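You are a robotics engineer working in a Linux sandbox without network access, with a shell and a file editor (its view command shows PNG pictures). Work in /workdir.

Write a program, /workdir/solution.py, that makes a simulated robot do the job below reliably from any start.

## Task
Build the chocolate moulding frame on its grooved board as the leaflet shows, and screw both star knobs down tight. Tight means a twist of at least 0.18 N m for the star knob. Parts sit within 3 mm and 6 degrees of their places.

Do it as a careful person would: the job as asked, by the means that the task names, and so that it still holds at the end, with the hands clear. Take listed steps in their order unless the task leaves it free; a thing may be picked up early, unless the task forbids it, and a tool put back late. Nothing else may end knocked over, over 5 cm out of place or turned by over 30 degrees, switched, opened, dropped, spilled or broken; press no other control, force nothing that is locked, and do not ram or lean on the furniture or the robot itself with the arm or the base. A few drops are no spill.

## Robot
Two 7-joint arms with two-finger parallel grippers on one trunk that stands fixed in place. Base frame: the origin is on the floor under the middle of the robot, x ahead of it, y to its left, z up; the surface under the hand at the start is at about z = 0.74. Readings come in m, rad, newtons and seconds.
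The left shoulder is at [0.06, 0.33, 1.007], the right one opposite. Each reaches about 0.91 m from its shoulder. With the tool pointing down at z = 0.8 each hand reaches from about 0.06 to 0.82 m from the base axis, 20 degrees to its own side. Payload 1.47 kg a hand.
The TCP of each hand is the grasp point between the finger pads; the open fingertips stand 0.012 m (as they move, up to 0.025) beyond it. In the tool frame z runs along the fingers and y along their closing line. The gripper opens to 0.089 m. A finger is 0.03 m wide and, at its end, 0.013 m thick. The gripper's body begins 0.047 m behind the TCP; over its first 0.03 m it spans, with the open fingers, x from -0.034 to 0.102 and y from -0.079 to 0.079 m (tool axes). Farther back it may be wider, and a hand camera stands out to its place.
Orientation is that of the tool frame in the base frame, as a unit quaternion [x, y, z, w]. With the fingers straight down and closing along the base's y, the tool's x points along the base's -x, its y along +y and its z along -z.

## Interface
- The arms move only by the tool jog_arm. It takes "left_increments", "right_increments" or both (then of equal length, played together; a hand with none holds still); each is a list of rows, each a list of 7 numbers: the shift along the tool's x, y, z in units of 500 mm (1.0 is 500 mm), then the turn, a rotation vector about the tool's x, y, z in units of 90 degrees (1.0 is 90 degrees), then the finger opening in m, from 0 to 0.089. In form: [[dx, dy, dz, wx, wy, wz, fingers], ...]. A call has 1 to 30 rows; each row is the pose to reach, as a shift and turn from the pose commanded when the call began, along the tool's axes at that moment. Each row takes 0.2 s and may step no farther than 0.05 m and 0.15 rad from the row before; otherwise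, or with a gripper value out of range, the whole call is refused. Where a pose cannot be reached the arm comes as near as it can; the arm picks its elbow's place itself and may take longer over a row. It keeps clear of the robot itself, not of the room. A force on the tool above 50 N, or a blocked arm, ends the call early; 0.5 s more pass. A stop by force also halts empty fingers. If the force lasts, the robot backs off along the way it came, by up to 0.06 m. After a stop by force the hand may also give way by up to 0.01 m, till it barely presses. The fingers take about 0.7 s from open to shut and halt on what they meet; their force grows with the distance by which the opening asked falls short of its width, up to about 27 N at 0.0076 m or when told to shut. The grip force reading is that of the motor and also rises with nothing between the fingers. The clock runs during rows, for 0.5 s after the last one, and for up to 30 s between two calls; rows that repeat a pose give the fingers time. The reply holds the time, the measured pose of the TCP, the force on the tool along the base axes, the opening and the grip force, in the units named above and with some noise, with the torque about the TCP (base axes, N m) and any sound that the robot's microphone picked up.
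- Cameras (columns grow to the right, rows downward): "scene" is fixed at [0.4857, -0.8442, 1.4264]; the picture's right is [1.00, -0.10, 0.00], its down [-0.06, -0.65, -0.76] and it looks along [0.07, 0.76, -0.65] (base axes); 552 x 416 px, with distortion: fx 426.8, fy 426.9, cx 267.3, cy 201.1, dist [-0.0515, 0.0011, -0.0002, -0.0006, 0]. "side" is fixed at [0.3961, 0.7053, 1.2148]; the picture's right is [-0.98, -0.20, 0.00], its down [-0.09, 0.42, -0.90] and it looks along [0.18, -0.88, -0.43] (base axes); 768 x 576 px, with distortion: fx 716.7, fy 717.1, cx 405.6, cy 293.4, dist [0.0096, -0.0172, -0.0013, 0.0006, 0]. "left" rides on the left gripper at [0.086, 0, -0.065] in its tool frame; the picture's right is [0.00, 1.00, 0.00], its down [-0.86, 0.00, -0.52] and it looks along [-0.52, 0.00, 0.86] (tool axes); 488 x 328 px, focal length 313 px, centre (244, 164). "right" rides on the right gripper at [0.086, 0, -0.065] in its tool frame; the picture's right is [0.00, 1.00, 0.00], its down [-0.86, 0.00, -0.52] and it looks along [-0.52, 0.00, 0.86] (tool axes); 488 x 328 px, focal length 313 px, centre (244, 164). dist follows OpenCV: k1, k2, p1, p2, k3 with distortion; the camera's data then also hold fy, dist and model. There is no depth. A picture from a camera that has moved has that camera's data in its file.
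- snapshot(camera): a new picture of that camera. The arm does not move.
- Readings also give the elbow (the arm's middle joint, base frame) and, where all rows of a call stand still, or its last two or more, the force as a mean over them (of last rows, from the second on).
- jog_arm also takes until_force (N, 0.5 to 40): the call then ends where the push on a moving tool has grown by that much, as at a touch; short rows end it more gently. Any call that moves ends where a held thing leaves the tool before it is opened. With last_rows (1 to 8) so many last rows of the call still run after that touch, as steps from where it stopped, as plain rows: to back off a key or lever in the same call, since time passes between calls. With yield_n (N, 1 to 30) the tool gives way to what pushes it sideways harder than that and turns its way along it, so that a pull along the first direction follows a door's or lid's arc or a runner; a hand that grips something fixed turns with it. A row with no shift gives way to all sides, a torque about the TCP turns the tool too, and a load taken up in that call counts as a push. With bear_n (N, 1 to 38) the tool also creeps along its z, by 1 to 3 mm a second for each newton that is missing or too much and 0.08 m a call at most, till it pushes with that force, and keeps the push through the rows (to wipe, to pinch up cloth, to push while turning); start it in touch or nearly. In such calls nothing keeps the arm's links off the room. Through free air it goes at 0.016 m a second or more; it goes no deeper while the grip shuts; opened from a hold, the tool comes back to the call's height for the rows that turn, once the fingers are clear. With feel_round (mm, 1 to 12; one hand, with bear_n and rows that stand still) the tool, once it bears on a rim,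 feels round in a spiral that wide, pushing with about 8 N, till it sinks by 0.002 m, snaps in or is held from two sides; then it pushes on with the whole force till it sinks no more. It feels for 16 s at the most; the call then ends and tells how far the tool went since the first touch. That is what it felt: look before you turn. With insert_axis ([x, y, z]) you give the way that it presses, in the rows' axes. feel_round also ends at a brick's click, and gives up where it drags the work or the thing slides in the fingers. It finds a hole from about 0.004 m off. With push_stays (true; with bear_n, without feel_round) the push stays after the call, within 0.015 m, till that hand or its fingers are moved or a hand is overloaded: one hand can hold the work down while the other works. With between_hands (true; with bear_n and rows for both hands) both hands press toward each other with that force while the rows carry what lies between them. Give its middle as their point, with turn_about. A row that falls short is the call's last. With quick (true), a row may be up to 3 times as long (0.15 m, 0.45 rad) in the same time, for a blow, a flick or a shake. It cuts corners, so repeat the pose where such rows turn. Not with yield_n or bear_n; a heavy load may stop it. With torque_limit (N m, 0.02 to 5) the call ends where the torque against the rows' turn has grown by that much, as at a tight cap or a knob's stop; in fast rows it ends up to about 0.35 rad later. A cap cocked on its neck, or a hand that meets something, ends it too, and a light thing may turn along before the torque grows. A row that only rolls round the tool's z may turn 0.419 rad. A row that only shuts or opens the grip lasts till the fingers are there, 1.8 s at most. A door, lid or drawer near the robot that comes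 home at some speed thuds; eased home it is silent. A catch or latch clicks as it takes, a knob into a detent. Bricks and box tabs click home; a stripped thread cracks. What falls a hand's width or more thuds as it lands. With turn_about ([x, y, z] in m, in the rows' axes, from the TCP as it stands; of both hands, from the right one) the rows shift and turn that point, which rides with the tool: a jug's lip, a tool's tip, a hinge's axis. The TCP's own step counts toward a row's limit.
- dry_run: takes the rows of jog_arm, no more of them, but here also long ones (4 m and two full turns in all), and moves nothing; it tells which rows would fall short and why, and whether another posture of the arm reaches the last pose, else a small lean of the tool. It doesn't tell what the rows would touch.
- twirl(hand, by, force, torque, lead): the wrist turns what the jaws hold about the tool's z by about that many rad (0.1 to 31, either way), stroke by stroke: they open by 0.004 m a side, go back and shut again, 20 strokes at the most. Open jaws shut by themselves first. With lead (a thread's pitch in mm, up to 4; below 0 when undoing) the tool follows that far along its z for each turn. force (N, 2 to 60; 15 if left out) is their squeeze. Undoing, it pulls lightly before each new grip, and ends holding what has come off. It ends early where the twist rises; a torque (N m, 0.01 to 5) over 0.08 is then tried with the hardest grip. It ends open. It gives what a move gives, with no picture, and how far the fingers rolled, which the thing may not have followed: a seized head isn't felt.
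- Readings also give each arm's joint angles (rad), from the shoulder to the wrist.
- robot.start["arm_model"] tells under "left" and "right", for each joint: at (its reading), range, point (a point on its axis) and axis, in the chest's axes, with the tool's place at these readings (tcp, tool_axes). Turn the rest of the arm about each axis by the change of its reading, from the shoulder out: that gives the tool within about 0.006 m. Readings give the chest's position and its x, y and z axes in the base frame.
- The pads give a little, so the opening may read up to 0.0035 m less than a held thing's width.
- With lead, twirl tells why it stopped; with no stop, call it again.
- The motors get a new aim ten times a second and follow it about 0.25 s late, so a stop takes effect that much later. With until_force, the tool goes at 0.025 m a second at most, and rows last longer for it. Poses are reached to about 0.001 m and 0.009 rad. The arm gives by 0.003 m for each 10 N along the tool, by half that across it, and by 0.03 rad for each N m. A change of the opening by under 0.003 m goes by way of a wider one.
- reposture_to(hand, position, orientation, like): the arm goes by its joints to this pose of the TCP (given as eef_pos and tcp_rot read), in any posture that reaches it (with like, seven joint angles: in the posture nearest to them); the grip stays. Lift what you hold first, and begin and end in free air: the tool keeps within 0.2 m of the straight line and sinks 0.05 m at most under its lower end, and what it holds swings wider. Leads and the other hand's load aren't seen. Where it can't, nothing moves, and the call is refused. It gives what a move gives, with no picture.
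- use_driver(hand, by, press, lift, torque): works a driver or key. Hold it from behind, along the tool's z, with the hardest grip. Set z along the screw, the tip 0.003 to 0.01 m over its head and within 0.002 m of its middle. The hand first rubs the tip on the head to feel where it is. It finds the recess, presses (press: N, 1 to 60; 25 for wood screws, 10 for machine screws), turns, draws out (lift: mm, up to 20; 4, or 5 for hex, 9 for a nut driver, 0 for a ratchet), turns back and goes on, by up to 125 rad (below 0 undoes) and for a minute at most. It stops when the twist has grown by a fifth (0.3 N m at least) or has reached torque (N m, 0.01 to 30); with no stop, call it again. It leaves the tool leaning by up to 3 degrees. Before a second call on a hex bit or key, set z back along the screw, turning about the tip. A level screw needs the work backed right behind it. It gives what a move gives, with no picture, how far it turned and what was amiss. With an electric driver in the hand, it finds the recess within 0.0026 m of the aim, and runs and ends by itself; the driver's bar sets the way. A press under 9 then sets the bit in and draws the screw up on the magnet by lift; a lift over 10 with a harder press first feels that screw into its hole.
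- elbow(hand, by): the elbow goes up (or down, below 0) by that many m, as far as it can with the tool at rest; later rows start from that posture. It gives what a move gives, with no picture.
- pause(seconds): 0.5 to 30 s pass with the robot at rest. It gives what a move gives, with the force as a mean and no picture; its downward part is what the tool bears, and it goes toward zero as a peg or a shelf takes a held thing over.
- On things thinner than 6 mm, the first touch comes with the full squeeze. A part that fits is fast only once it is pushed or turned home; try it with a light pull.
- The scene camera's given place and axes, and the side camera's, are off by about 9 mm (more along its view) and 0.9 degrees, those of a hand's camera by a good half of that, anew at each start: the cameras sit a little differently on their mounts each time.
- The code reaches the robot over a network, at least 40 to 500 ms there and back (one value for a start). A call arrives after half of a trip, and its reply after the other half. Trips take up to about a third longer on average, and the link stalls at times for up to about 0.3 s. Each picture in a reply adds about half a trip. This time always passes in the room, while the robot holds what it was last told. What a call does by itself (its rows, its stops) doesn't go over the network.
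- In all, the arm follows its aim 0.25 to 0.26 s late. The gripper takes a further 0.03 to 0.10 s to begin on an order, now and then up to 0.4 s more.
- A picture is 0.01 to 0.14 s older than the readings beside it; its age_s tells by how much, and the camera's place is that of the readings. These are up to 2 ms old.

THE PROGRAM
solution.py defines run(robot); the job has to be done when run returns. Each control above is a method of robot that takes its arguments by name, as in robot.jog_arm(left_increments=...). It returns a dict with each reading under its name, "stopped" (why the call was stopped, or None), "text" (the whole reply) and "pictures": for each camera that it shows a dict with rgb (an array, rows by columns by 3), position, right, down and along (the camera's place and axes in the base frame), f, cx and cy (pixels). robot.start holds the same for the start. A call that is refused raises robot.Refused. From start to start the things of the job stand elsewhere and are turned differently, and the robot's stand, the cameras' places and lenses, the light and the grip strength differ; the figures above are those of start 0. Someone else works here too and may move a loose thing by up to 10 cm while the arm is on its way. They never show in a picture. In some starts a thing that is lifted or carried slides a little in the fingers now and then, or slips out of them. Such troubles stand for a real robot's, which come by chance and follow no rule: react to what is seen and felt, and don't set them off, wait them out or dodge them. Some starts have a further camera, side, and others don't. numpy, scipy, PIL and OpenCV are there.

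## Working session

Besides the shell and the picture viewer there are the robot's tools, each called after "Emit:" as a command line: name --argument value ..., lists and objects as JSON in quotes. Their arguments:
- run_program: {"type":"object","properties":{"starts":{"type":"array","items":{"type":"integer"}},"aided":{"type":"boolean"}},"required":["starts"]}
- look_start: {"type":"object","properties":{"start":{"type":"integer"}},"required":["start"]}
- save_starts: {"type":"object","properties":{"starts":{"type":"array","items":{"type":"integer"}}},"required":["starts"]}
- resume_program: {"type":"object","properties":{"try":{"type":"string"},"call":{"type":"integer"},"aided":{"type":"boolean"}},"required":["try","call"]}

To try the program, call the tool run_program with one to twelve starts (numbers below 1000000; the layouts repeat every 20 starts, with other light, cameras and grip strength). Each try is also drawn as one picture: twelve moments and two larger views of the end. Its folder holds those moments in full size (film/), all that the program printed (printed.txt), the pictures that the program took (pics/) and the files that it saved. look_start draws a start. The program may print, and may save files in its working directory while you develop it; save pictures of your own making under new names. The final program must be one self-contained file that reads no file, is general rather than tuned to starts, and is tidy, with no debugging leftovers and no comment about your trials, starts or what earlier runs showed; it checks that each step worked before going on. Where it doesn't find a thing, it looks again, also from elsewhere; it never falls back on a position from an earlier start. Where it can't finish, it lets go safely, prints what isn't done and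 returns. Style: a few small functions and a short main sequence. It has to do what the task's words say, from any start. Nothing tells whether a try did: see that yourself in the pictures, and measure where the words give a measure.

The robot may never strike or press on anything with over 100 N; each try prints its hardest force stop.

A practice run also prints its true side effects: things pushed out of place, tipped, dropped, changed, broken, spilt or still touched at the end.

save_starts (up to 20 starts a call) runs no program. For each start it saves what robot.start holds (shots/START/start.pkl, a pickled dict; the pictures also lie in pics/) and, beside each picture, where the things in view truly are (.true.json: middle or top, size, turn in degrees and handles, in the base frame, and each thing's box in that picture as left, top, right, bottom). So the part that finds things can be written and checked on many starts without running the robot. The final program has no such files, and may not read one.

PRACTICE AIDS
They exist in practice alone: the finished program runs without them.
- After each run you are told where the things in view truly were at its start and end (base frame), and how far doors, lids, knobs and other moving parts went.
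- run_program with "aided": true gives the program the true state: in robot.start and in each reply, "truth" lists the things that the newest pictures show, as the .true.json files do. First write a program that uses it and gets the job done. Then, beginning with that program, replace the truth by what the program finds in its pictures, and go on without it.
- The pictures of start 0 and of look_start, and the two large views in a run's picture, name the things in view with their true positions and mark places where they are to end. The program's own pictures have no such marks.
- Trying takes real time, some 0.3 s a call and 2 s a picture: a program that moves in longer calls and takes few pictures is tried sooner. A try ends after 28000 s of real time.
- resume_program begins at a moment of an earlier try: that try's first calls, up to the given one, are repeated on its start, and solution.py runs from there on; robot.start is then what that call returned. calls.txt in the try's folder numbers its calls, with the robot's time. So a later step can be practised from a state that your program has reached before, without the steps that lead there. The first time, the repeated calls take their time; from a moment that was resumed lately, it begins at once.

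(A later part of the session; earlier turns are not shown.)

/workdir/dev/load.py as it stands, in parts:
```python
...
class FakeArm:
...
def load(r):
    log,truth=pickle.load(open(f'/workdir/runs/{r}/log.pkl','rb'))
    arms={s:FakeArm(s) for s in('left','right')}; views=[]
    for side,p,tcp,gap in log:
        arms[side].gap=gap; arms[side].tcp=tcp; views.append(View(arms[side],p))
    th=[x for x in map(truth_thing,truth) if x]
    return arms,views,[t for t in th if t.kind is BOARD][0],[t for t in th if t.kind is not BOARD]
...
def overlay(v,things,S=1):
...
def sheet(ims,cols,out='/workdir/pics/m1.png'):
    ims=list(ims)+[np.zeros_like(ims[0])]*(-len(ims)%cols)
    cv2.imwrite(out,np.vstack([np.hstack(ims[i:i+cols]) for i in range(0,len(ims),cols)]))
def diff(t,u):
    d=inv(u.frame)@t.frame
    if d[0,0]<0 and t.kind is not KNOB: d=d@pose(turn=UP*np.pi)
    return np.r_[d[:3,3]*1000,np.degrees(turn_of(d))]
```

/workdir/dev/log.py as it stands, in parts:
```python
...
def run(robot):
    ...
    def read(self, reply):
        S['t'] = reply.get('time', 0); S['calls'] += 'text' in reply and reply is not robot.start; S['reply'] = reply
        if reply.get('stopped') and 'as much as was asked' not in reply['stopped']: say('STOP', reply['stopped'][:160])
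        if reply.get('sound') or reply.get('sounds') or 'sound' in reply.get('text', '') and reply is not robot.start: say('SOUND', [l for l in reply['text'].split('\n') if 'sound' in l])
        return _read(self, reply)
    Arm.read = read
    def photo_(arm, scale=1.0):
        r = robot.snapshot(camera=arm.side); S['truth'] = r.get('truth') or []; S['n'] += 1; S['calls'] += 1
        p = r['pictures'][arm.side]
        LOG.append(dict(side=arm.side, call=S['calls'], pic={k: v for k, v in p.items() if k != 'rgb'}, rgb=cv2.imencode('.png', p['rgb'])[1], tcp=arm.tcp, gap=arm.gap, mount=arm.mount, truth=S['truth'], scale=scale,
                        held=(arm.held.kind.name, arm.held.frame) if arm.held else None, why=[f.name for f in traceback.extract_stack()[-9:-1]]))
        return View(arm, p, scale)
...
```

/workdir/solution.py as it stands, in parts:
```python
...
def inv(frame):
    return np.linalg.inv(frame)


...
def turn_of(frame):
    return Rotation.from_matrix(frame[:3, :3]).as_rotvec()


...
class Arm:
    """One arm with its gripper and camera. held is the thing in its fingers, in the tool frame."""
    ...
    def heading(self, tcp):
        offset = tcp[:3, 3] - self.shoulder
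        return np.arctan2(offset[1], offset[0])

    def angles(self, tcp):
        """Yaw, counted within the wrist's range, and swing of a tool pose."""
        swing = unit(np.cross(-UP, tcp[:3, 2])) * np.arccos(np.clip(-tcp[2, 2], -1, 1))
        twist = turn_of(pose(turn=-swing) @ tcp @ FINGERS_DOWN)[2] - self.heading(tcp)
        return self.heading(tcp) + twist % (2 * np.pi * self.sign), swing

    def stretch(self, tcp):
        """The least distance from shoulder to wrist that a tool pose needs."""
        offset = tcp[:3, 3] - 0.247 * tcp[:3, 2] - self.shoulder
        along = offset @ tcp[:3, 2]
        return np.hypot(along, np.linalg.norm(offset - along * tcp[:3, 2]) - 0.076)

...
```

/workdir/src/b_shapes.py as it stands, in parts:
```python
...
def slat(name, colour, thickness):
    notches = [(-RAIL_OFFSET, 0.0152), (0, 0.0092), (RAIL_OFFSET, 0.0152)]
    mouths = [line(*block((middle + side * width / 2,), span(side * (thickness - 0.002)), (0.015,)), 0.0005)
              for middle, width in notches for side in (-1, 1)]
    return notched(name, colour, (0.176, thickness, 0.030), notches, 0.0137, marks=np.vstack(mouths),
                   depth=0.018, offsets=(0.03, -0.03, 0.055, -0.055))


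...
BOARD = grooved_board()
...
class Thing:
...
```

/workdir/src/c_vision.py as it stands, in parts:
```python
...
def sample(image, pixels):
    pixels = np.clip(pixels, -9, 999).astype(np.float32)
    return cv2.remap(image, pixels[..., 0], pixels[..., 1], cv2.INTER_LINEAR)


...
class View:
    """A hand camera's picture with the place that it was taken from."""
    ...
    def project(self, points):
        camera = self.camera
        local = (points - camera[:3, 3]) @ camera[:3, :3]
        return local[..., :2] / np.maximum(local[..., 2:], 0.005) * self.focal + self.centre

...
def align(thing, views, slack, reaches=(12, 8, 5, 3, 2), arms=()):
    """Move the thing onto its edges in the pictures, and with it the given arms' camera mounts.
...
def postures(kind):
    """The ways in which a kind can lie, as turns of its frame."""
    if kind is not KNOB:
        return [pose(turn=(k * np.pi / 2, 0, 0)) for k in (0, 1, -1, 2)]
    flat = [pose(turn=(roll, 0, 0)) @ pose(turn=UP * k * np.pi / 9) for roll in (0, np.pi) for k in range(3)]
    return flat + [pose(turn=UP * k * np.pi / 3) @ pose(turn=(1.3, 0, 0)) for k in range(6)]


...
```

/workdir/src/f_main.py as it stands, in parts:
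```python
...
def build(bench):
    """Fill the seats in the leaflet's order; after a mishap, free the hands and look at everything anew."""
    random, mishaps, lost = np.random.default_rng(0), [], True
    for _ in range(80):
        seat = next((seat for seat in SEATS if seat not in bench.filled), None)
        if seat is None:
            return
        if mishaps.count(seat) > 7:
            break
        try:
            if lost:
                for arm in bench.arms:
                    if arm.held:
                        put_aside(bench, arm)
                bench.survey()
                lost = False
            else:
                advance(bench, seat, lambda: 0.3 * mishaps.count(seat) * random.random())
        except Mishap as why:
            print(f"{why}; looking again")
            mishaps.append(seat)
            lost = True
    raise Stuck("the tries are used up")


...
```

Emit:
run_program --starts '[6]' --aided true

```text
start 6: the program ran to its end; ended at 537 s after 283 calls; force stops 0; side effects: choc slat is still touched; picture: runs/010_start6/film.png
truly, at the start (base frame, m): grooved board middle [0.48, -0.1, 0.778], turned -87.0 degrees; end slat middle [0.679, 0.149, 0.755], turned 45.0 degrees; cross slat middle [0.481, 0.142, 0.762], turned 7.0 degrees; cross slat middle [0.461, 0.301, 0.762], turned 7.0 degrees; cross slat middle [0.471, 0.221, 0.762], turned 7.0 degrees; end slat middle [0.476, 0.182, 0.762], turned 7.0 degrees; side rail middle [0.625, -0.133, 0.76], turned -87.0 degrees; dividing rail middle [0.667, -0.131, 0.76], turned -87.0 degrees; side rail middle [0.709, -0.128, 0.76], turned -87.0 degrees; clamp bar middle [0.471, -0.325, 0.75], turned -92.0 degrees; clamp bar middle [0.483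, -0.425, 0.75], turned 105.0 degrees; star knob middle [0.697, -0.336, 0.752], turned 134.0 degrees; star knob middle [0.625, -0.347, 0.752], turned -135.0 degrees; grinding disc middle [0.447, -0.525, 0.754], turned -90.0 degrees; cross slat holder middle [0.471, 0.221, 0.748], turned -83.0 degrees; splash hood middle [0.597, -0.525, 0.768], turned -90.0 degrees
truly, at the end (base frame, m): grooved board middle [0.48, -0.1, 0.778], turned -87.0 degrees; end slat middle [0.679, 0.149, 0.755], turned 45.0 degrees; cross slat middle [0.483, -0.155, 0.779], turned 3.0 degrees; cross slat middle [0.474, 0.301, 0.762], turned 6.0 degrees; cross slat middle [0.337, 0.471, 1.029], turned 137.0 degrees; end slat middle [0.486, -0.209, 0.779], turned 3.0 degrees; side rail middle [0.625, -0.133, 0.76], turned -87.0 degrees; dividing rail middle [0.667, -0.131, 0.76], turned -87.0 degrees; side rail middle [0.709, -0.128, 0.76], turned -87.0 degrees; clamp bar middle [0.471, -0.325, 0.75], turned -92.0 degrees; clamp bar middle [0.483, -0.425, 0.75], turned 105.0 degrees; star knob middle [0.697, -0.336, 0.752], turned 134.0 degrees; star knob middle [0.625, -0.347, 0.752], turned -135.0 degrees; grinding disc middle [0.447, -0.525, 0.754], turned -90.0 degrees; bridge bar middle [0.477, -0.62, 0.749], turned -90.0 degrees; splash hood middle [0.597, -0.525, 0.768], turned -90.0 degrees
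ay; looking again
[507s c272 p74] STOP stopped in row 3 (left hand): the arm was blocked (hand on something outside); the commanded pose is now the measured one
the left hand met something on its way; looking again
[516s c275 p74] STOP stopped in row 3 (left hand): the arm was blocked (hand on something outside); the commanded pose is now the measured one
the left hand met something on its way; looking again
[523s c278 p74] STOP stopped in row 3 (left hand): the arm was blocked (hand on something outside); the commanded pose is now the measured one
the left hand met something on its way; looking again
[532s c281 p74] STOP stopped in row 3 (left hand): the arm was blocked (hand on something outside); the commanded pose is now the measured one
the left hand met something on its way; looking again
Stopped: the tries are used up. Not done: cross slat, cross slat, end slat, side rail, dividing rail, side rail, clamp bar, clamp bar, star knob, star knob
[537s c283 p74] end, real 542 cpu 58
```

```bash
cd /workdir; cut -c1-260 runs/010_start6/printed.txt | head -80
```

```text
[80s c48 p20] survey board 0.92 err[-0.4  0.3 -0.1] yaw-0.3 tilt0.0/0.0 [array([-0.9,  0.1,  5.2,  1.9,  0.2, -7.1]), array([ 5.4, -5.8, -7.6,  4.8,  3.8,  2.5])]
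      clamp bar 0.98 [ 470 -323  753]; star knob 0.92 [ 697 -336  752]; cross slat 0.85 [461 302 762]; cross slat 0.82 [471 222 761]; star knob 0.80 [ 625 -348  752]; end slat 0.77 [476 183 760]; end slat 0.75 [679 149 754]; cross slat 0.71 [481 143 760]; side
[100s c54 p22] inspect end slat 0.65 err[-0.3  0.3 -1.2] yaw-0.1 tilt0.7/0.0
[100s c54 p22]   grip left hold [-30.   0.  22.] pitch 0.00 lean 0.00 open 27
[107s c57 p23]   hover 0.86 err[ 0.   0.2 -1.2] yaw-0.0 tilt0.7/0.0
[118s c62 p23]   shut gap 14.1 off [-0.3  0.7  1.2]
[129s c70 p24]   in hand 0.95 0.95 moved [ 0.1  0.4 -1.7] pitch -0.3 err[ 0.7  0.8 -0.1] yaw-0.4 tilt0.3/1.0
[140s c78 p25]   in hand 0.95 0.95 moved [-0.   0.  -0.2] pitch -0.2 err[ 0.7  0.5 -0.1] yaw-0.0 tilt0.3/1.0
[149s c83 p25]   inserted True part at [-1.6  0.1  0.4] [-2.8, 3.3, 4.8]
[165s c91 p27]   board 0.69 err[-0.3 -0.4 -0.2] yaw-0.2 tilt0.1/0.0
[165s c91 p27]   sits True 0.68 [ 0.1  0.6 -0.6] err[ 0.4 -0.3 -0.8] yaw-0.2 tilt0.3/0.0 | seat err[ 0.3 -0.9 -0.1] yaw-0.2 tilt0.1/0.0
[175s c97 p29] inspect cross slat 0.57 err[-0.3  0.7 -0.3] yaw-0.0 tilt0.4/0.0
[175s c97 p29]   grip left hold [-30.   0.  22.] pitch 0.00 lean 0.00 open 21
[182s c100 p30]   hover 0.93 err[-0.5  0.7 -0.6] yaw-0.0 tilt0.3/0.0
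[193s c105 p30]   shut gap 7.9 off [1.1 1.  0.4]
[201s c111 p31]   in hand 0.94 0.94 moved [-1.9  0.5 -1.3] pitch -1.5 err[0.2 0.1 0.3] yaw-0.3 tilt1.9/0.0
[208s c116 p32]   in hand 0.94 0.94 moved [ 0.1 -0.  -0.6] pitch -0.2 err[-0.1  0.4  0.6] yaw-0.2 tilt0.1/2.0
[219s c122 p32]   inserted True part at [-0.1  0.2  0.2] [-1.6, 2.9, 5.8]
[235s c130 p34]   board 0.69 err[-0.3 -0.5 -0. ] yaw-0.2 tilt0.1/0.0
[235s c130 p34]   sits False 0.49 [ 0.1  0.4 -1.4] err[-0.1 -0.3 -1.4] yaw0.1 tilt2.2/0.0 | seat err[-0.2 -0.7 -0. ] yaw-0.2 tilt0.1/0.0
the cross slat is not home in its place; looking again
[280s c160 p48]   board 0.63 err[-0.3 -0.4 -0. ] yaw-0.3 tilt0.1/0.0
[280s c160 p48]   sits True 0.67 [ 0.2  0.5 -0.2] err[ 0.6 -0.4 -0.1] yaw-0.3 tilt0.1/0.0 | seat err[ 0.4 -0.9  0.1] yaw-0.3 tilt0.1/0.0
[280s c160 p48] survey board 0.63 err[-0.3 -0.4 -0. ] yaw-0.3 tilt0.1/0.0 [array([-0.9,  0.1,  5.2,  1.9,  0.2, -7.1]), array([ 5.4, -5.8, -7.6,  4.8,  3.8,  2.5])]
      clamp bar 0.94 [ 471 -324  751]; star knob 0.93 [ 697 -336  752]; cross slat 0.85 [471 223 761]; star knob 0.84 [ 625 -348  753]; cross slat 0.80 [461 302 762]; end slat 0.79 [679 149 754]; cross slat 0.79 [ 483 -155  782]; clamp bar 0.67 [ 687 -129  760
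[300s c165 p50] inspect cross slat 0.68 err[-0.5  1.5 -1.4] yaw-0.6 tilt1.7/0.0
[300s c165 p50]   sits True 0.68 [ 0.5 -0.7 -1.4] err[-0.5  1.5 -1.4] yaw-0.6 tilt1.7/0.0 | seat err[-0.  -0.8  0. ] yaw-0.3 tilt0.1/0.0
[311s c170 p52] inspect cross slat 0.65 err[-0.3  0.5 -1. ] yaw-0.1 tilt0.3/0.0
[311s c170 p52]   grip left hold [-30.   0.  22.] pitch 0.00 lean 0.00 open 21
[318s c173 p53]   hover 0.94 err[ 0.4  0.  -0.7] yaw-0.1 tilt0.2/0.0
[332s c181 p53]   shut gap 8.0 off [0.7 0.7 0.3]
[344s c191 p54]   in hand 0.94 0.94 moved [-1.7  0.3 -0.3] pitch -0.7 err[-0.7 -0.3 -0.8] yaw-0.1 tilt0.6/0.0
the left arm fell short; looking again
[364s c200 p54]   put aside [650.5 216.  754.1]
[409s c232 p68]   board 0.69 err[-0.1 -0.5 -0.2] yaw-0.2 tilt0.1/0.0
[409s c232 p68]   sits True 0.59 [-0.2  0.6 -1.4] err[-0.  -0.5 -1.5] yaw-0.2 tilt0.3/0.0 | seat err[ 0.2 -1.1 -0.1] yaw-0.2 tilt0.1/0.0
[414s c236 p70]   board 0.7 err[-0.7 -0.3  0. ] yaw-0.2 tilt0.1/0.0
[414s c236 p70]   sits True 0.67 [ 0.2 -0.1 -0.3] err[ 0.3 -0.6 -0.2] yaw-0.2 tilt2.8/0.0 | seat err[ 0.1 -0.4  0.1] yaw-0.2 tilt0.1/0.0
[414s c236 p70] survey board 0.7 err[-0.7 -0.3  0. ] yaw-0.2 tilt0.1/0.0 [array([-0.9,  0.1,  5.2,  1.9,  0.2, -7.1]), array([ 5.4, -5.8, -7.6,  4.8,  3.8,  2.5])]
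      clamp bar 0.98 [ 471 -323  751]; star knob 0.89 [ 696 -337  754]; star knob 0.88 [ 625 -347  752]; cross slat 0.87 [651 217 754]; cross slat 0.82 [462 302 762]; end slat 0.82 [679 149 754]; clamp bar 0.70 [ 483 -425  751]; side rail 0.59 [ 626 -133  760]
[439s c244 p72] inspect cross slat 0.67 err[ 0.8  0.2 -0.7] yaw-0.4 tilt179.8/0.0
[439s c244 p72]   grip left hold [-30.   0.  22.] pitch 0.00 lean 0.00 open 21
[446s c247 p73]   hover 0.94 err[ 0.9  0.3 -0.7] yaw-0.5 tilt179.8/0.0
[457s c252 p73]   shut gap 7.9 off [-0.3 -0.3  0.4]
[468s c258 p74]   in hand 0.9 0.9 moved [-0.   0.4  0.3] pitch -1.0 err[ 0.9  1.  -0.2] yaw-0.5 tilt134.6/45.0
the right arm fell short; looking again
[491s c266 p74] STOP stopped in row 3 (left hand): the arm was blocked (hand on something outside); the commanded pose is now the measured one
the left hand met something on its way; looking again
[499s c269 p74] STOP stopped in row 3 (left hand): the arm was blocked (hand on something outside); the commanded pose is now the measured one
the left hand met something on its way; looking again
[507s c272 p74] STOP stopped in row 3 (left hand): the arm was blocked (hand on something outside); the commanded pose is now the measured one
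the left hand met something on its way; looking again
[516s c275 p74] STOP stopped in row 3 (left hand): the arm was blocked (hand on something outside); the commanded pose is now the measured one
the left hand met something on its way; looking again
[523s c278 p74] STOP stopped in row 3 (left hand): the arm was blocked (hand on something outside); the commanded pose is now the measured one
the left hand met something on its way; looking again
[532s c281 p74] STOP stopped in row 3 (left hand): the arm was blocked (hand on something outside); the commanded pose is now the measured one
the left hand met something on its way; looking again
Stopped: the tries are used up. Not done: cross slat, cross slat, end slat, side rail, dividing rail, side rail, clamp bar, clamp bar, star knob, star knob
[537s c283 p74] end, real 542 cpu 58
                                                                                                                                                                                                                                                                    
```

View /workdir/runs/010_start6/film.png

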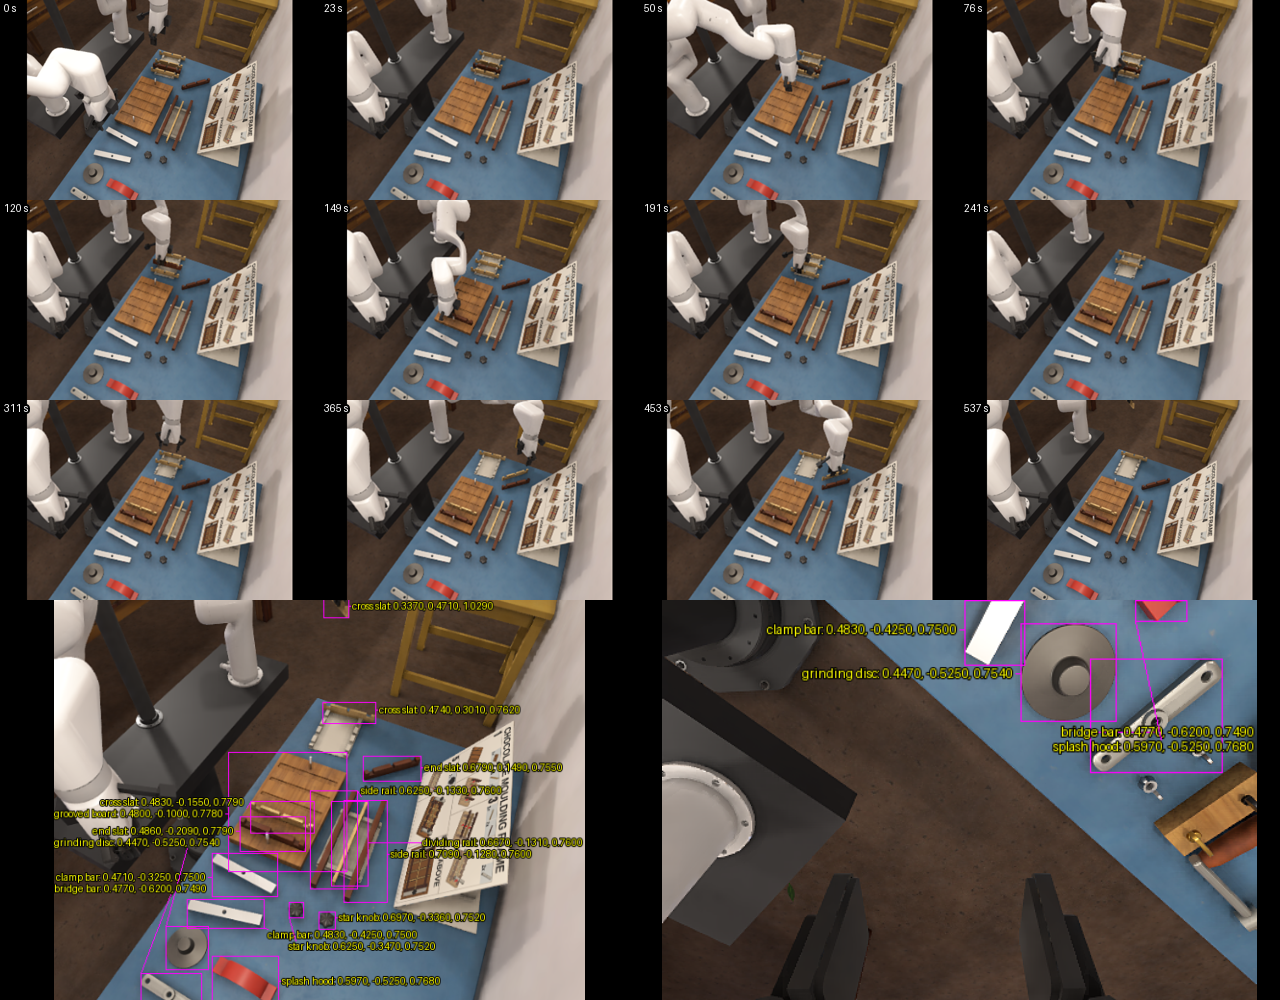

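```bash
cd /workdir && cat >> dev/load.py <<'E'
def loadlog(r):
    L=pickle.load(open(glob.glob(f'/workdir/runs/{r}*/log.pkl')[0],'rb'))
    arms={s:FakeArm(s) for s in('left','right')}; V=[]
    for e in L:
        a=arms[e['side']]; a.gap=e['gap']; a.tcp=e['tcp']; p=dict(e['pic'],rgb=cv2.imdecode(e['rgb'],1))
        v=View(a,p,e['scale']); v.e=e; v.pic=p; v.truth=[x for x in map(truth_thing,e['truth']) if x]; V.append(v)
    for e in L: arms[e['side']].mount=e['mount']
    return arms,V
def aimed(v,kind=None):
    c=v.camera
    return min([t for t in v.truth if t.kind is not BOARD and kind in (None,t.kind)],key=lambda t:np.linalg.norm(np.cross(t.frame[:3,3]-c[:3,3],c[:3,2])))
E
cat > dev/t7.py <<'E'
exec(open('dev/load.py').read())
arms,V=loadlog('010'); ims=[]
for i in (20,27,32,70):
    vs=V[i:i+2]; t=aimed(vs[0]); 
    u=Thing(t.kind,t.frame); align(u,vs,t.kind.slack); print(i,t.kind.name,u.score,diff(u,t),[round(align(Thing(t.kind,t.frame@q),vs,t.kind.slack),2) for q in postures(t.kind)])
    ims+=[overlay(v,[u],2)[150:500,130:850] for v in vs]
sheet(ims,2)
E
python3 dev/t7.py
```

```text
20 end slat 0.5388914922357194 [-0.33 -0.04 -1.31 -0.41 -0.92  0.16] [np.float64(0.54), np.float64(0.21), np.float64(0.09), np.float64(0.74)]
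27 cross slat 0.6015852075182384 [-0.22  0.65 -0.36  0.34 -0.05 -0.02] [np.float64(0.6), np.float64(0.14), np.float64(0.15), np.float64(0.64)]
32 cross slat 0.537927553830192 [ 0.07  0.15 -1.07 -1.57  0.85 -0.02] [np.float64(0.54), np.float64(0.27), np.float64(0.25), np.float64(0.39)]
70 cross slat 0.6179143806533247 [ 0.61  0.2  -0.86  0.04 -0.3  -0.43] [np.float64(0.62), np.float64(0.17), np.float64(0.08), np.float64(0.68)]
```

View /workdir/pics/m1.png

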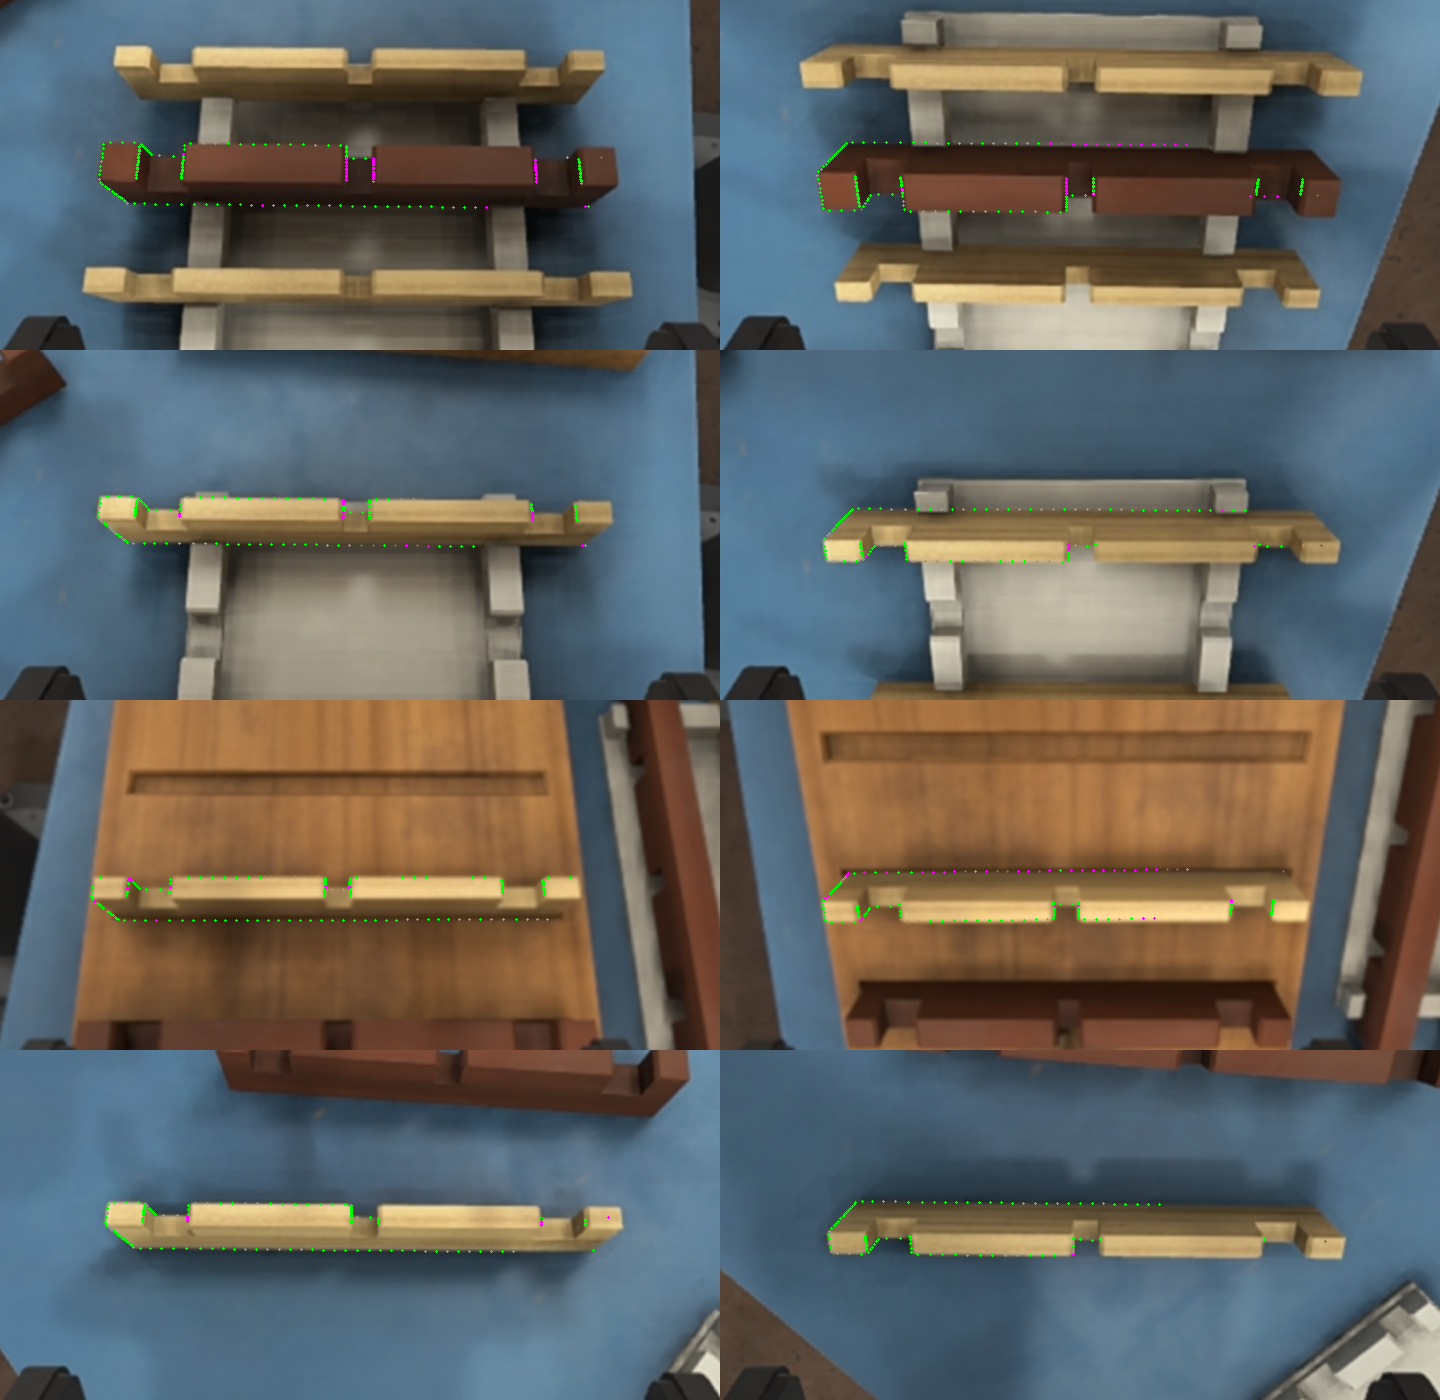

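```bash
cd /workdir && sed -i 's/np.clip(pixels, -9, 999)/np.clip(pixels, -9, 9999)/' src/c_vision.py && python3 dev/t7.py && python3 - <<'E'
exec(open('dev/load.py').read())
arms,V=loadlog('010')
ims=[]
for i in (20,21,70,71):
    v=V[i]; t=aimed(v); u=Thing(t.kind,t.frame); align(u,V[i//2*2:i//2*2+2],t.kind.slack)
    c=v.project(u.frame[:3,3]); im=overlay(v,[u],6); x,y=(c*6).astype(int)
    ims.append(im[y-150:y+150,x-100:x+820])
sheet(ims,2)
E
```

```text
20 end slat 0.9033118078616167 [-0.23  0.14 -0.69  0.17 -0.02  0.06] [np.float64(0.9), np.float64(0.08), np.float64(0.18), np.float64(0.73)]
27 cross slat 0.9433981132056604 [-0.13  0.55 -0.3   0.1   0.08  0.06] [np.float64(0.94), np.float64(0.15), np.float64(0.06), np.float64(0.75)]
32 cross slat 0.7737468646310082 [ 0.04  0.89 -0.17  2.86  0.2  -0.26] [np.float64(0.77), np.float64(0.25), np.float64(0.18), np.float64(0.55)]
70 cross slat 0.9770811122931401 [ 0.65  0.18 -0.8  -0.08 -0.11 -0.39] [np.float64(0.98), np.float64(0.15), np.float64(0.15), np.float64(0.75)]
```

View /workdir/pics/m1.png

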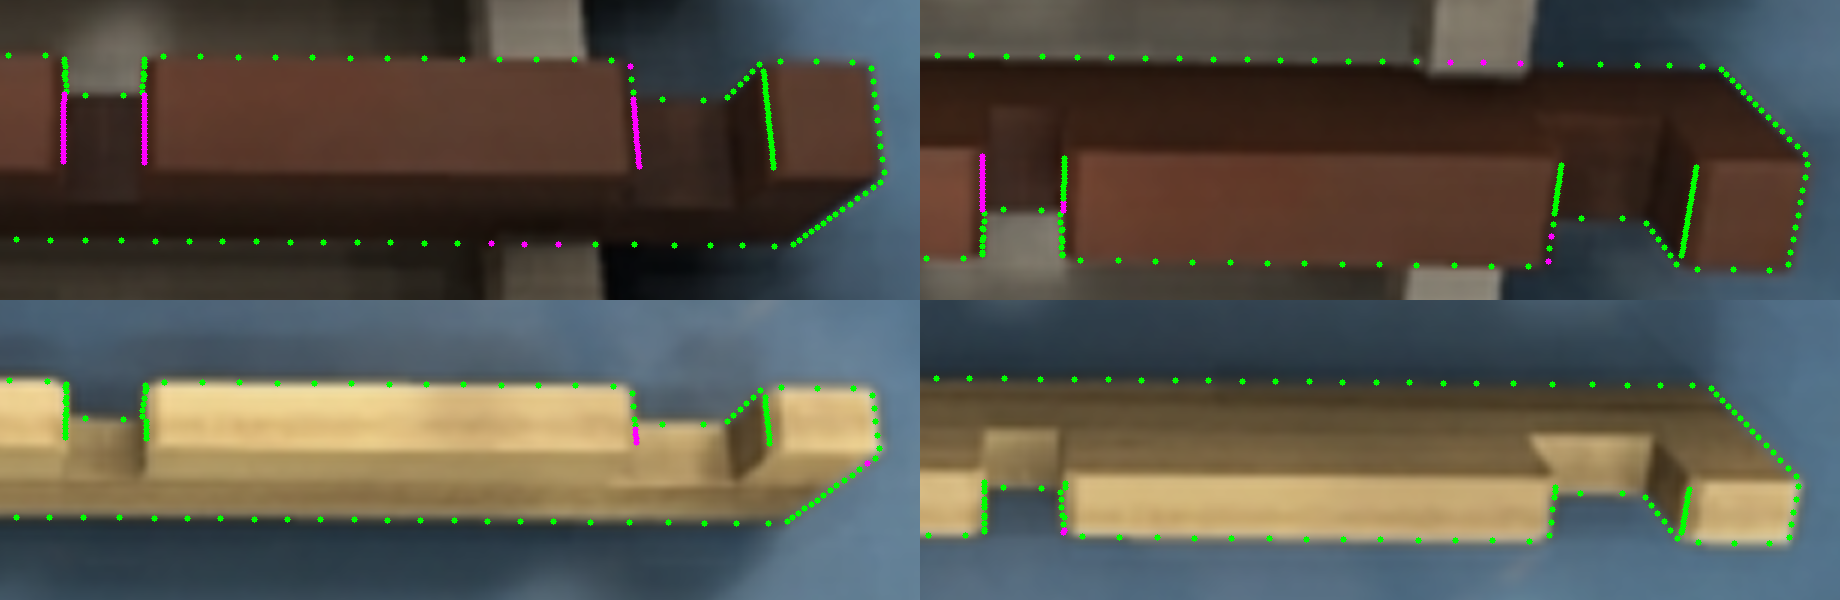

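```bash
cd /workdir && sed -i 's|block((middle + side \* width / 2,)|block((middle + side * (width / 2 + 0.0009),)|' src/b_shapes.py && python3 dev/t7.py && python3 - <<'E'
s=open('/workdir/dev/log.py').read()
s=s.replace('''    def photo_(arm''','''    CL = open('moves.txt', 'w'); _play = Arm.play
    def play(self, poses, **o):
        try: return _play(self, poses, **o)
        finally:
            e = inv(self.tcp)@poses[-1]; r = S['reply']
            print(S['calls'], self.side[0], len(poses), '/'.join(f.name for f in traceback.extract_stack()[-5:-1]), np.round(self.tcp[:3, 3]*1000).astype(int), 'err %.1f %.3f' % (np.linalg.norm(e[:3, 3])*1000, np.linalg.norm(turn_of(e))),
                  'tw %.2f st %.3f' % (self.angles(self.tcp)[0]-self.heading(self.tcp), self.stretch(self.tcp)), [round(j, 2) for j in r[self.side+'_joint angles']], r[self.side+'_wrist_force'], 'gap %.1f' % (self.gap*1000), o or '', (r['stopped'] or '')[:70], file=CL, flush=True)
    Arm.play = play
    def photo_(arm''')
open('/workdir/dev/log.py','w').write(s)
s=open('/workdir/src/f_main.py').read()
s=s.replace("mishaps.count(seat) > 7","mishaps.count(seat) > 2")
open('/workdir/src/f_main.py','w').write(s)
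E
cat src/*.py dev/log.py > solution.py
```

```text
20 end slat 0.9196544310554116 [-0.36  0.11 -0.14 -0.07  0.06  0.03] [np.float64(0.92), np.float64(0.08), np.float64(0.18), np.float64(0.73)]
27 cross slat 0.9214287860447697 [-0.04  0.53 -0.01  0.07  0.24  0.07] [np.float64(0.92), np.float64(0.15), np.float64(0.06), np.float64(0.75)]
32 cross slat 0.7386446066426532 [-0.07  0.86 -0.28  2.78  0.14 -0.3 ] [np.float64(0.74), np.float64(0.25), np.float64(0.18), np.float64(0.55)]
70 cross slat 0.9592396285400415 [ 0.57  0.17 -0.49 -0.06  0.14 -0.38] [np.float64(0.96), np.float64(0.15), np.float64(0.16), np.float64(0.75)]
```

Emit:
run_program --starts '[6,0,4]' --aided true

```text
start 6: the program ran to its end; ended at 1154 s after 681 calls; force stops 0; side effects: choc clamp is still touched; picture: runs/011_start6/film.png
truly, at the start (base frame, m): grooved board middle [0.48, -0.1, 0.778], turned -87.0 degrees; end slat middle [0.679, 0.149, 0.755], turned 45.0 degrees; cross slat middle [0.481, 0.142, 0.762], turned 7.0 degrees; cross slat middle [0.461, 0.301, 0.762], turned 7.0 degrees; cross slat middle [0.471, 0.221, 0.762], turned 7.0 degrees; end slat middle [0.476, 0.182, 0.762], turned 7.0 degrees; side rail middle [0.625, -0.133, 0.76], turned -87.0 degrees; dividing rail middle [0.667, -0.131, 0.76], turned -87.0 degrees; side rail middle [0.709, -0.128, 0.76], turned -87.0 degrees; clamp bar middle [0.471, -0.325, 0.75], turned -92.0 degrees; clamp bar middle [0.483, -0.425, 0.75], turned 105.0 degrees; star knob middle [0.697, -0.336, 0.752], turned 134.0 degrees; star knob middle [0.625, -0.347, 0.752], turned -135.0 degrees; grinding disc middle [0.447, -0.525, 0.754], turned -90.0 degrees; cross slat holder middle [0.471, 0.221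, 0.748], turned -83.0 degrees; splash hood middle [0.597, -0.525, 0.768], turned -90.0 degrees
truly, at the end (base frame, m): grooved board middle [0.48, -0.1, 0.778], turned -87.0 degrees; end slat middle [0.474, 0.008, 0.779], turned 3.0 degrees; cross slat middle [0.482, -0.154, 0.779], turned 3.0 degrees; cross slat middle [0.477, -0.046, 0.779], turned 3.0 degrees; cross slat middle [0.48, -0.1, 0.779], turned 3.0 degrees; end slat middle [0.485, -0.208, 0.779], turned 3.0 degrees; side rail middle [0.412, -0.103, 0.781], turned -87.0 degrees; dividing rail middle [0.479, -0.099, 0.781], turned -87.0 degrees; side rail middle [0.548, -0.096, 0.781], turned -87.0 degrees; clamp bar middle [0.474, 0.031, 0.796], turned -87.0 degrees; clamp bar middle [0.359, -0.45, 1.025], turned 132.0 degrees; star knob middle [0.697, -0.336, 0.752], turned 134.0 degrees; star knob middle [0.625, -0.347, 0.752], turned -135.0 degrees; grinding disc middle [0.447, -0.525, 0.754], turned -90.0 degrees; bridge bar middle [0.477, -0.62, 0.749], turned -90.0 degrees; splash hood middle [0.597, -0.525, 0.768], turned -90.0 degrees
2 p140]   sits True 0.85 [-1.   0.6 -0.5] err[-0.1  0.3 -0.4] yaw-0.2 tilt0.0/0.0 | seat err[ 0.9 -0.3  0.1] yaw-0.1 tilt0.0/0.0
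[1098s c652 p140] survey board 0.69 err[-0.1  0.3  0.1] yaw-0.1 tilt0.0/0.0 [array([ -1.8,   0.1,   5. ,   2.3,   3.6, -10. ]), array([ 4.6, -5.3, -7.6,  6.5,  6.1, -0.2])]
      star knob 0.91 [ 625 -347  752]; star knob 0.91 [ 697 -336  752]; clamp bar 0.90 [ 481 -323  750]
[1119s c661 p142] inspect clamp bar 0.93 err[-0.2  0.7 -0.6] yaw-0.1 tilt0.4/0.0
[1119s c661 p142]   grip right hold [ 0.  0. 25.] pitch 0.00 lean 0.00 open 37
[1127s c664 p143]   hover 0.96 err[-0.6  0.3 -0.3] yaw-0.2 tilt0.4/0.0
[1140s c671 p143]   shut gap 24.1 off [-0.3 -0.   0. ]
[1151s c680 p144]   in hand 0.93 0.93 moved [-0.3 -0.1  0.5] pitch 0.4 err[-1.3 -0.1 -0.6] yaw0.2 tilt0.4/1.0
[1151s c680 p144]   board seen [0.17, 0.0]
the board has been moved; looking again
Stopped: the tries are used up. Not done: clamp bar, star knob, star knob
[1154s c681 p144] end, real 1294 cpu 57

start 0: the program ran to its end; ended at 418 s after 233 calls; force stops 0; side effects: none; picture: runs/011_start0/film.png
truly, at the start (base frame, m): grooved board middle [0.543, -0.149, 0.778], turned -93.0 degrees; end slat middle [0.534, 0.203, 0.762], turned -6.0 degrees; cross slat middle [0.725, 0.15, 0.755], turned -84.0 degrees; cross slat middle [0.538, 0.243, 0.762], turned -6.0 degrees; cross slat middle [0.53, 0.164, 0.762], turned -6.0 degrees; end slat middle [0.525, 0.124, 0.762], turned -6.0 degrees; side rail middle [0.717, -0.16, 0.76], turned -96.0 degrees; dividing rail middle [0.759, -0.165, 0.76], turned -96.0 degrees; side rail middle [0.801, -0.169, 0.76], turned -96.0 degrees; clamp bar middle [0.516, -0.341, 0.75], turned -89.0 degrees; clamp bar middle [0.518, -0.391, 0.75], turned -92.0 degrees; star knob middle [0.637, -0.372, 0.752], turned -86.0 degrees; star knob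 middle [0.517, -0.466, 0.752], turned 148.0 degrees; cross slat holder middle [0.53, 0.164, 0.748], turned -96.0 degrees
truly, at the end (base frame, m): grooved board middle [0.543, -0.149, 0.778], turned -93.0 degrees; end slat middle [0.534, 0.204, 0.762], turned -6.0 degrees; cross slat middle [0.541, -0.203, 0.779], turned 177.0 degrees; cross slat middle [0.539, 0.244, 0.762], turned -6.0 degrees; cross slat middle [0.53, 0.164, 0.762], turned -6.0 degrees; end slat middle [0.537, -0.256, 0.779], turned -3.0 degrees; side rail middle [0.717, -0.16, 0.76], turned -96.0 degrees; dividing rail middle [0.759, -0.165, 0.76], turned -96.0 degrees; side rail middle [0.801, -0.169, 0.76], turned -96.0 degrees; clamp bar middle [0.516, -0.341, 0.75], turned -89.0 degrees; clamp bar middle [0.518, -0.391, 0.75], turned -92.0 degrees; star knob middle [0.637, -0.372, 0.752], turned -86.0 degrees; star knob middle [0.517, -0.466, 0.752], turned 148.0 degrees; grinding disc middle [0.497, -0.575, 0.754], turned -90.0 degrees; bridge bar middle [0.527, -0.67, 0.749], turned -90.0 degrees; splash hood middle [0.647, -0.575, 0.768], turned -90.0 degrees
t0.7/0.0 | seat err[-0.8  0.3 -0.4] yaw0.0 tilt0.0/0.0
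[389s c225 p70]   board 0.7 err[ 0.8 -0.3 -0.5] yaw0.0 tilt0.0/0.0
[389s c225 p70]   sits True 0.65 [ 0.1  0.1 -1.1] err[ 0.6 -0.7 -1.6] yaw0.1 tilt2.3/0.0 | seat err[ 0.5 -0.8 -0.5] yaw0.0 tilt0.0/0.0
[389s c225 p70] survey board 0.7 err[ 0.8 -0.3 -0.5] yaw0.0 tilt0.0/0.0 [array([-3.4, -0.6,  2.5, -7.6,  6. , 13.4]), array([-0.7,  1.4, -4.3, -1.9, -0.8,  2.3])]
      clamp bar 0.95 [ 518 -392  749]; clamp bar 0.95 [ 517 -341  750]; star knob 0.90 [ 637 -372  751]; star knob 0.84 [ 517 -467  752]; side rail 0.83 [ 801 -169  759]; end slat 0.81 [534 204 761]; side rail 0.77 [ 717 -161  760]; dividing rail 0.73 [ 760 -165  761]; cross slat 0.70 [530 165 761]; cross slat 0.58 [538 244 762]
the cross slat is not where it was seen; looking again
Stopped: the tries are used up. Not done: cross slat, cross slat, end slat, side rail, dividing rail, side rail, clamp bar, clamp bar, star knob, star knob
[418s c233 p72] end, real 450 cpu 55

start 4: the program ran to its end; ended at 1292 s after 615 calls; force stops 0; side effects: choc clamp is still touched; picture: runs/011_start4/film.png
truly, at the start (base frame, m): grooved board middle [0.334, -0.043, 0.778], turned -89.0 degrees; end slat middle [0.385, 0.304, 0.762], turned -5.0 degrees; cross slat middle [0.375, 0.184, 0.762], turned -5.0 degrees; cross slat middle [0.389, 0.343, 0.762], turned -5.0 degrees; cross slat middle [0.382, 0.264, 0.762], turned -5.0 degrees; end slat middle [0.559, 0.222, 0.755], turned 98.0 degrees; side rail middle [0.482, -0.035, 0.76], turned -90.0 degrees; dividing rail middle [0.599, -0.009, 0.753], turned -91.0 degrees; side rail middle [0.566, -0.035, 0.76], turned -90.0 degrees; clamp bar middle [0.321, -0.242, 0.75], turned -89.0 degrees; clamp bar middle [0.326, -0.339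, 0.75], turned -81.0 degrees; star knob middle [0.473, -0.266, 0.752], turned -61.0 degrees; star knob middle [0.65, -0.295, 0.752], turned 78.0 degrees; cross slat holder middle [0.382, 0.264, 0.748], turned -95.0 degrees; long rail holder middle [0.524, -0.035, 0.748], turned 0.0 degrees; leaflet middle [0.75, 0.051, 0.873], turned -96.0 degrees
truly, at the end (base frame, m): grooved board middle [0.334, -0.043, 0.778], turned -89.0 degrees; end slat middle [0.333, 0.065, 0.779], turned 1.0 degrees; cross slat middle [0.335, -0.097, 0.779], turned 1.0 degrees; cross slat middle [0.333, 0.011, 0.779], turned 1.0 degrees; cross slat middle [0.334, -0.043, 0.779], turned 1.0 degrees; end slat middle [0.336, -0.151, 0.779], turned 1.0 degrees; side rail middle [0.266, -0.044, 0.781], turned -89.0 degrees; dividing rail middle [0.334, -0.042, 0.781], turned -89.0 degrees; side rail middle [0.402, -0.042, 0.781], turned -89.0 degrees; clamp bar middle [0.333, 0.089, 0.796], turned -89.0 degrees; clamp bar middle [0.359, -0.449, 1.027], turned -48.0 degrees; star knob middle [0.473, -0.266, 0.752], turned -61.0 degrees; star knob middle [0.65, -0.295, 0.752], turned 78.0 degrees; splash hood middle [0.447, -0.475, 0.768], turned -90.0 degrees; grinding disc middle [0.297, -0.475, 0.754], turned -90.0 degrees; bridge bar middle [0.327, -0.57, 0.749], turned -90.0 degrees
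223s c585 p119]   sits True 0.84 [-0.4  0.2 -0.5] err[ 0.4 -0.  -1.1] yaw-0.5 tilt0.2/0.0 | seat err[ 0.8 -0.2 -0.7] yaw-0.2 tilt0.2/0.0
[1223s c585 p119] survey board 0.66 err[ 0.6 -0.2 -0.3] yaw-0.2 tilt0.2/0.0 [array([-3.9,  2.1, -9.5,  8.3, -1.1, -3.9]), array([ 1.4,  0.4,  2.5, -4.5,  7.3,  3.2])]
      star knob 0.92 [ 650 -295  750]; star knob 0.91 [ 472 -268  752]; clamp bar 0.86 [ 336 -325  750]
[1246s c592 p121] inspect clamp bar 0.94 err[-0.8  0.3 -1. ] yaw0.1 tilt0.4/0.0
[1246s c592 p121]   grip right hold [ 0.  0. 25.] pitch 0.00 lean 0.00 open 37
[1254s c595 p122]   hover 0.96 err[-0.4  0.4 -1. ] yaw0.2 tilt0.4/0.0
[1272s c604 p122]   shut gap 24.1 off [-0.5 -0.1 -0.1]
[1288s c614 p123]   in hand 0.76 0.79 moved [ 0.4 -0.4  0.2] pitch -0.1 err[-1.2  1.  -1.4] yaw0.1 tilt0.0/0.0
[1288s c614 p123]   board seen [0.0, 0.0]
the board has been moved; looking again
Stopped: the tries are used up. Not done: clamp bar, star knob, star knob
[1292s c615 p123] end, real 1380 cpu 49
```

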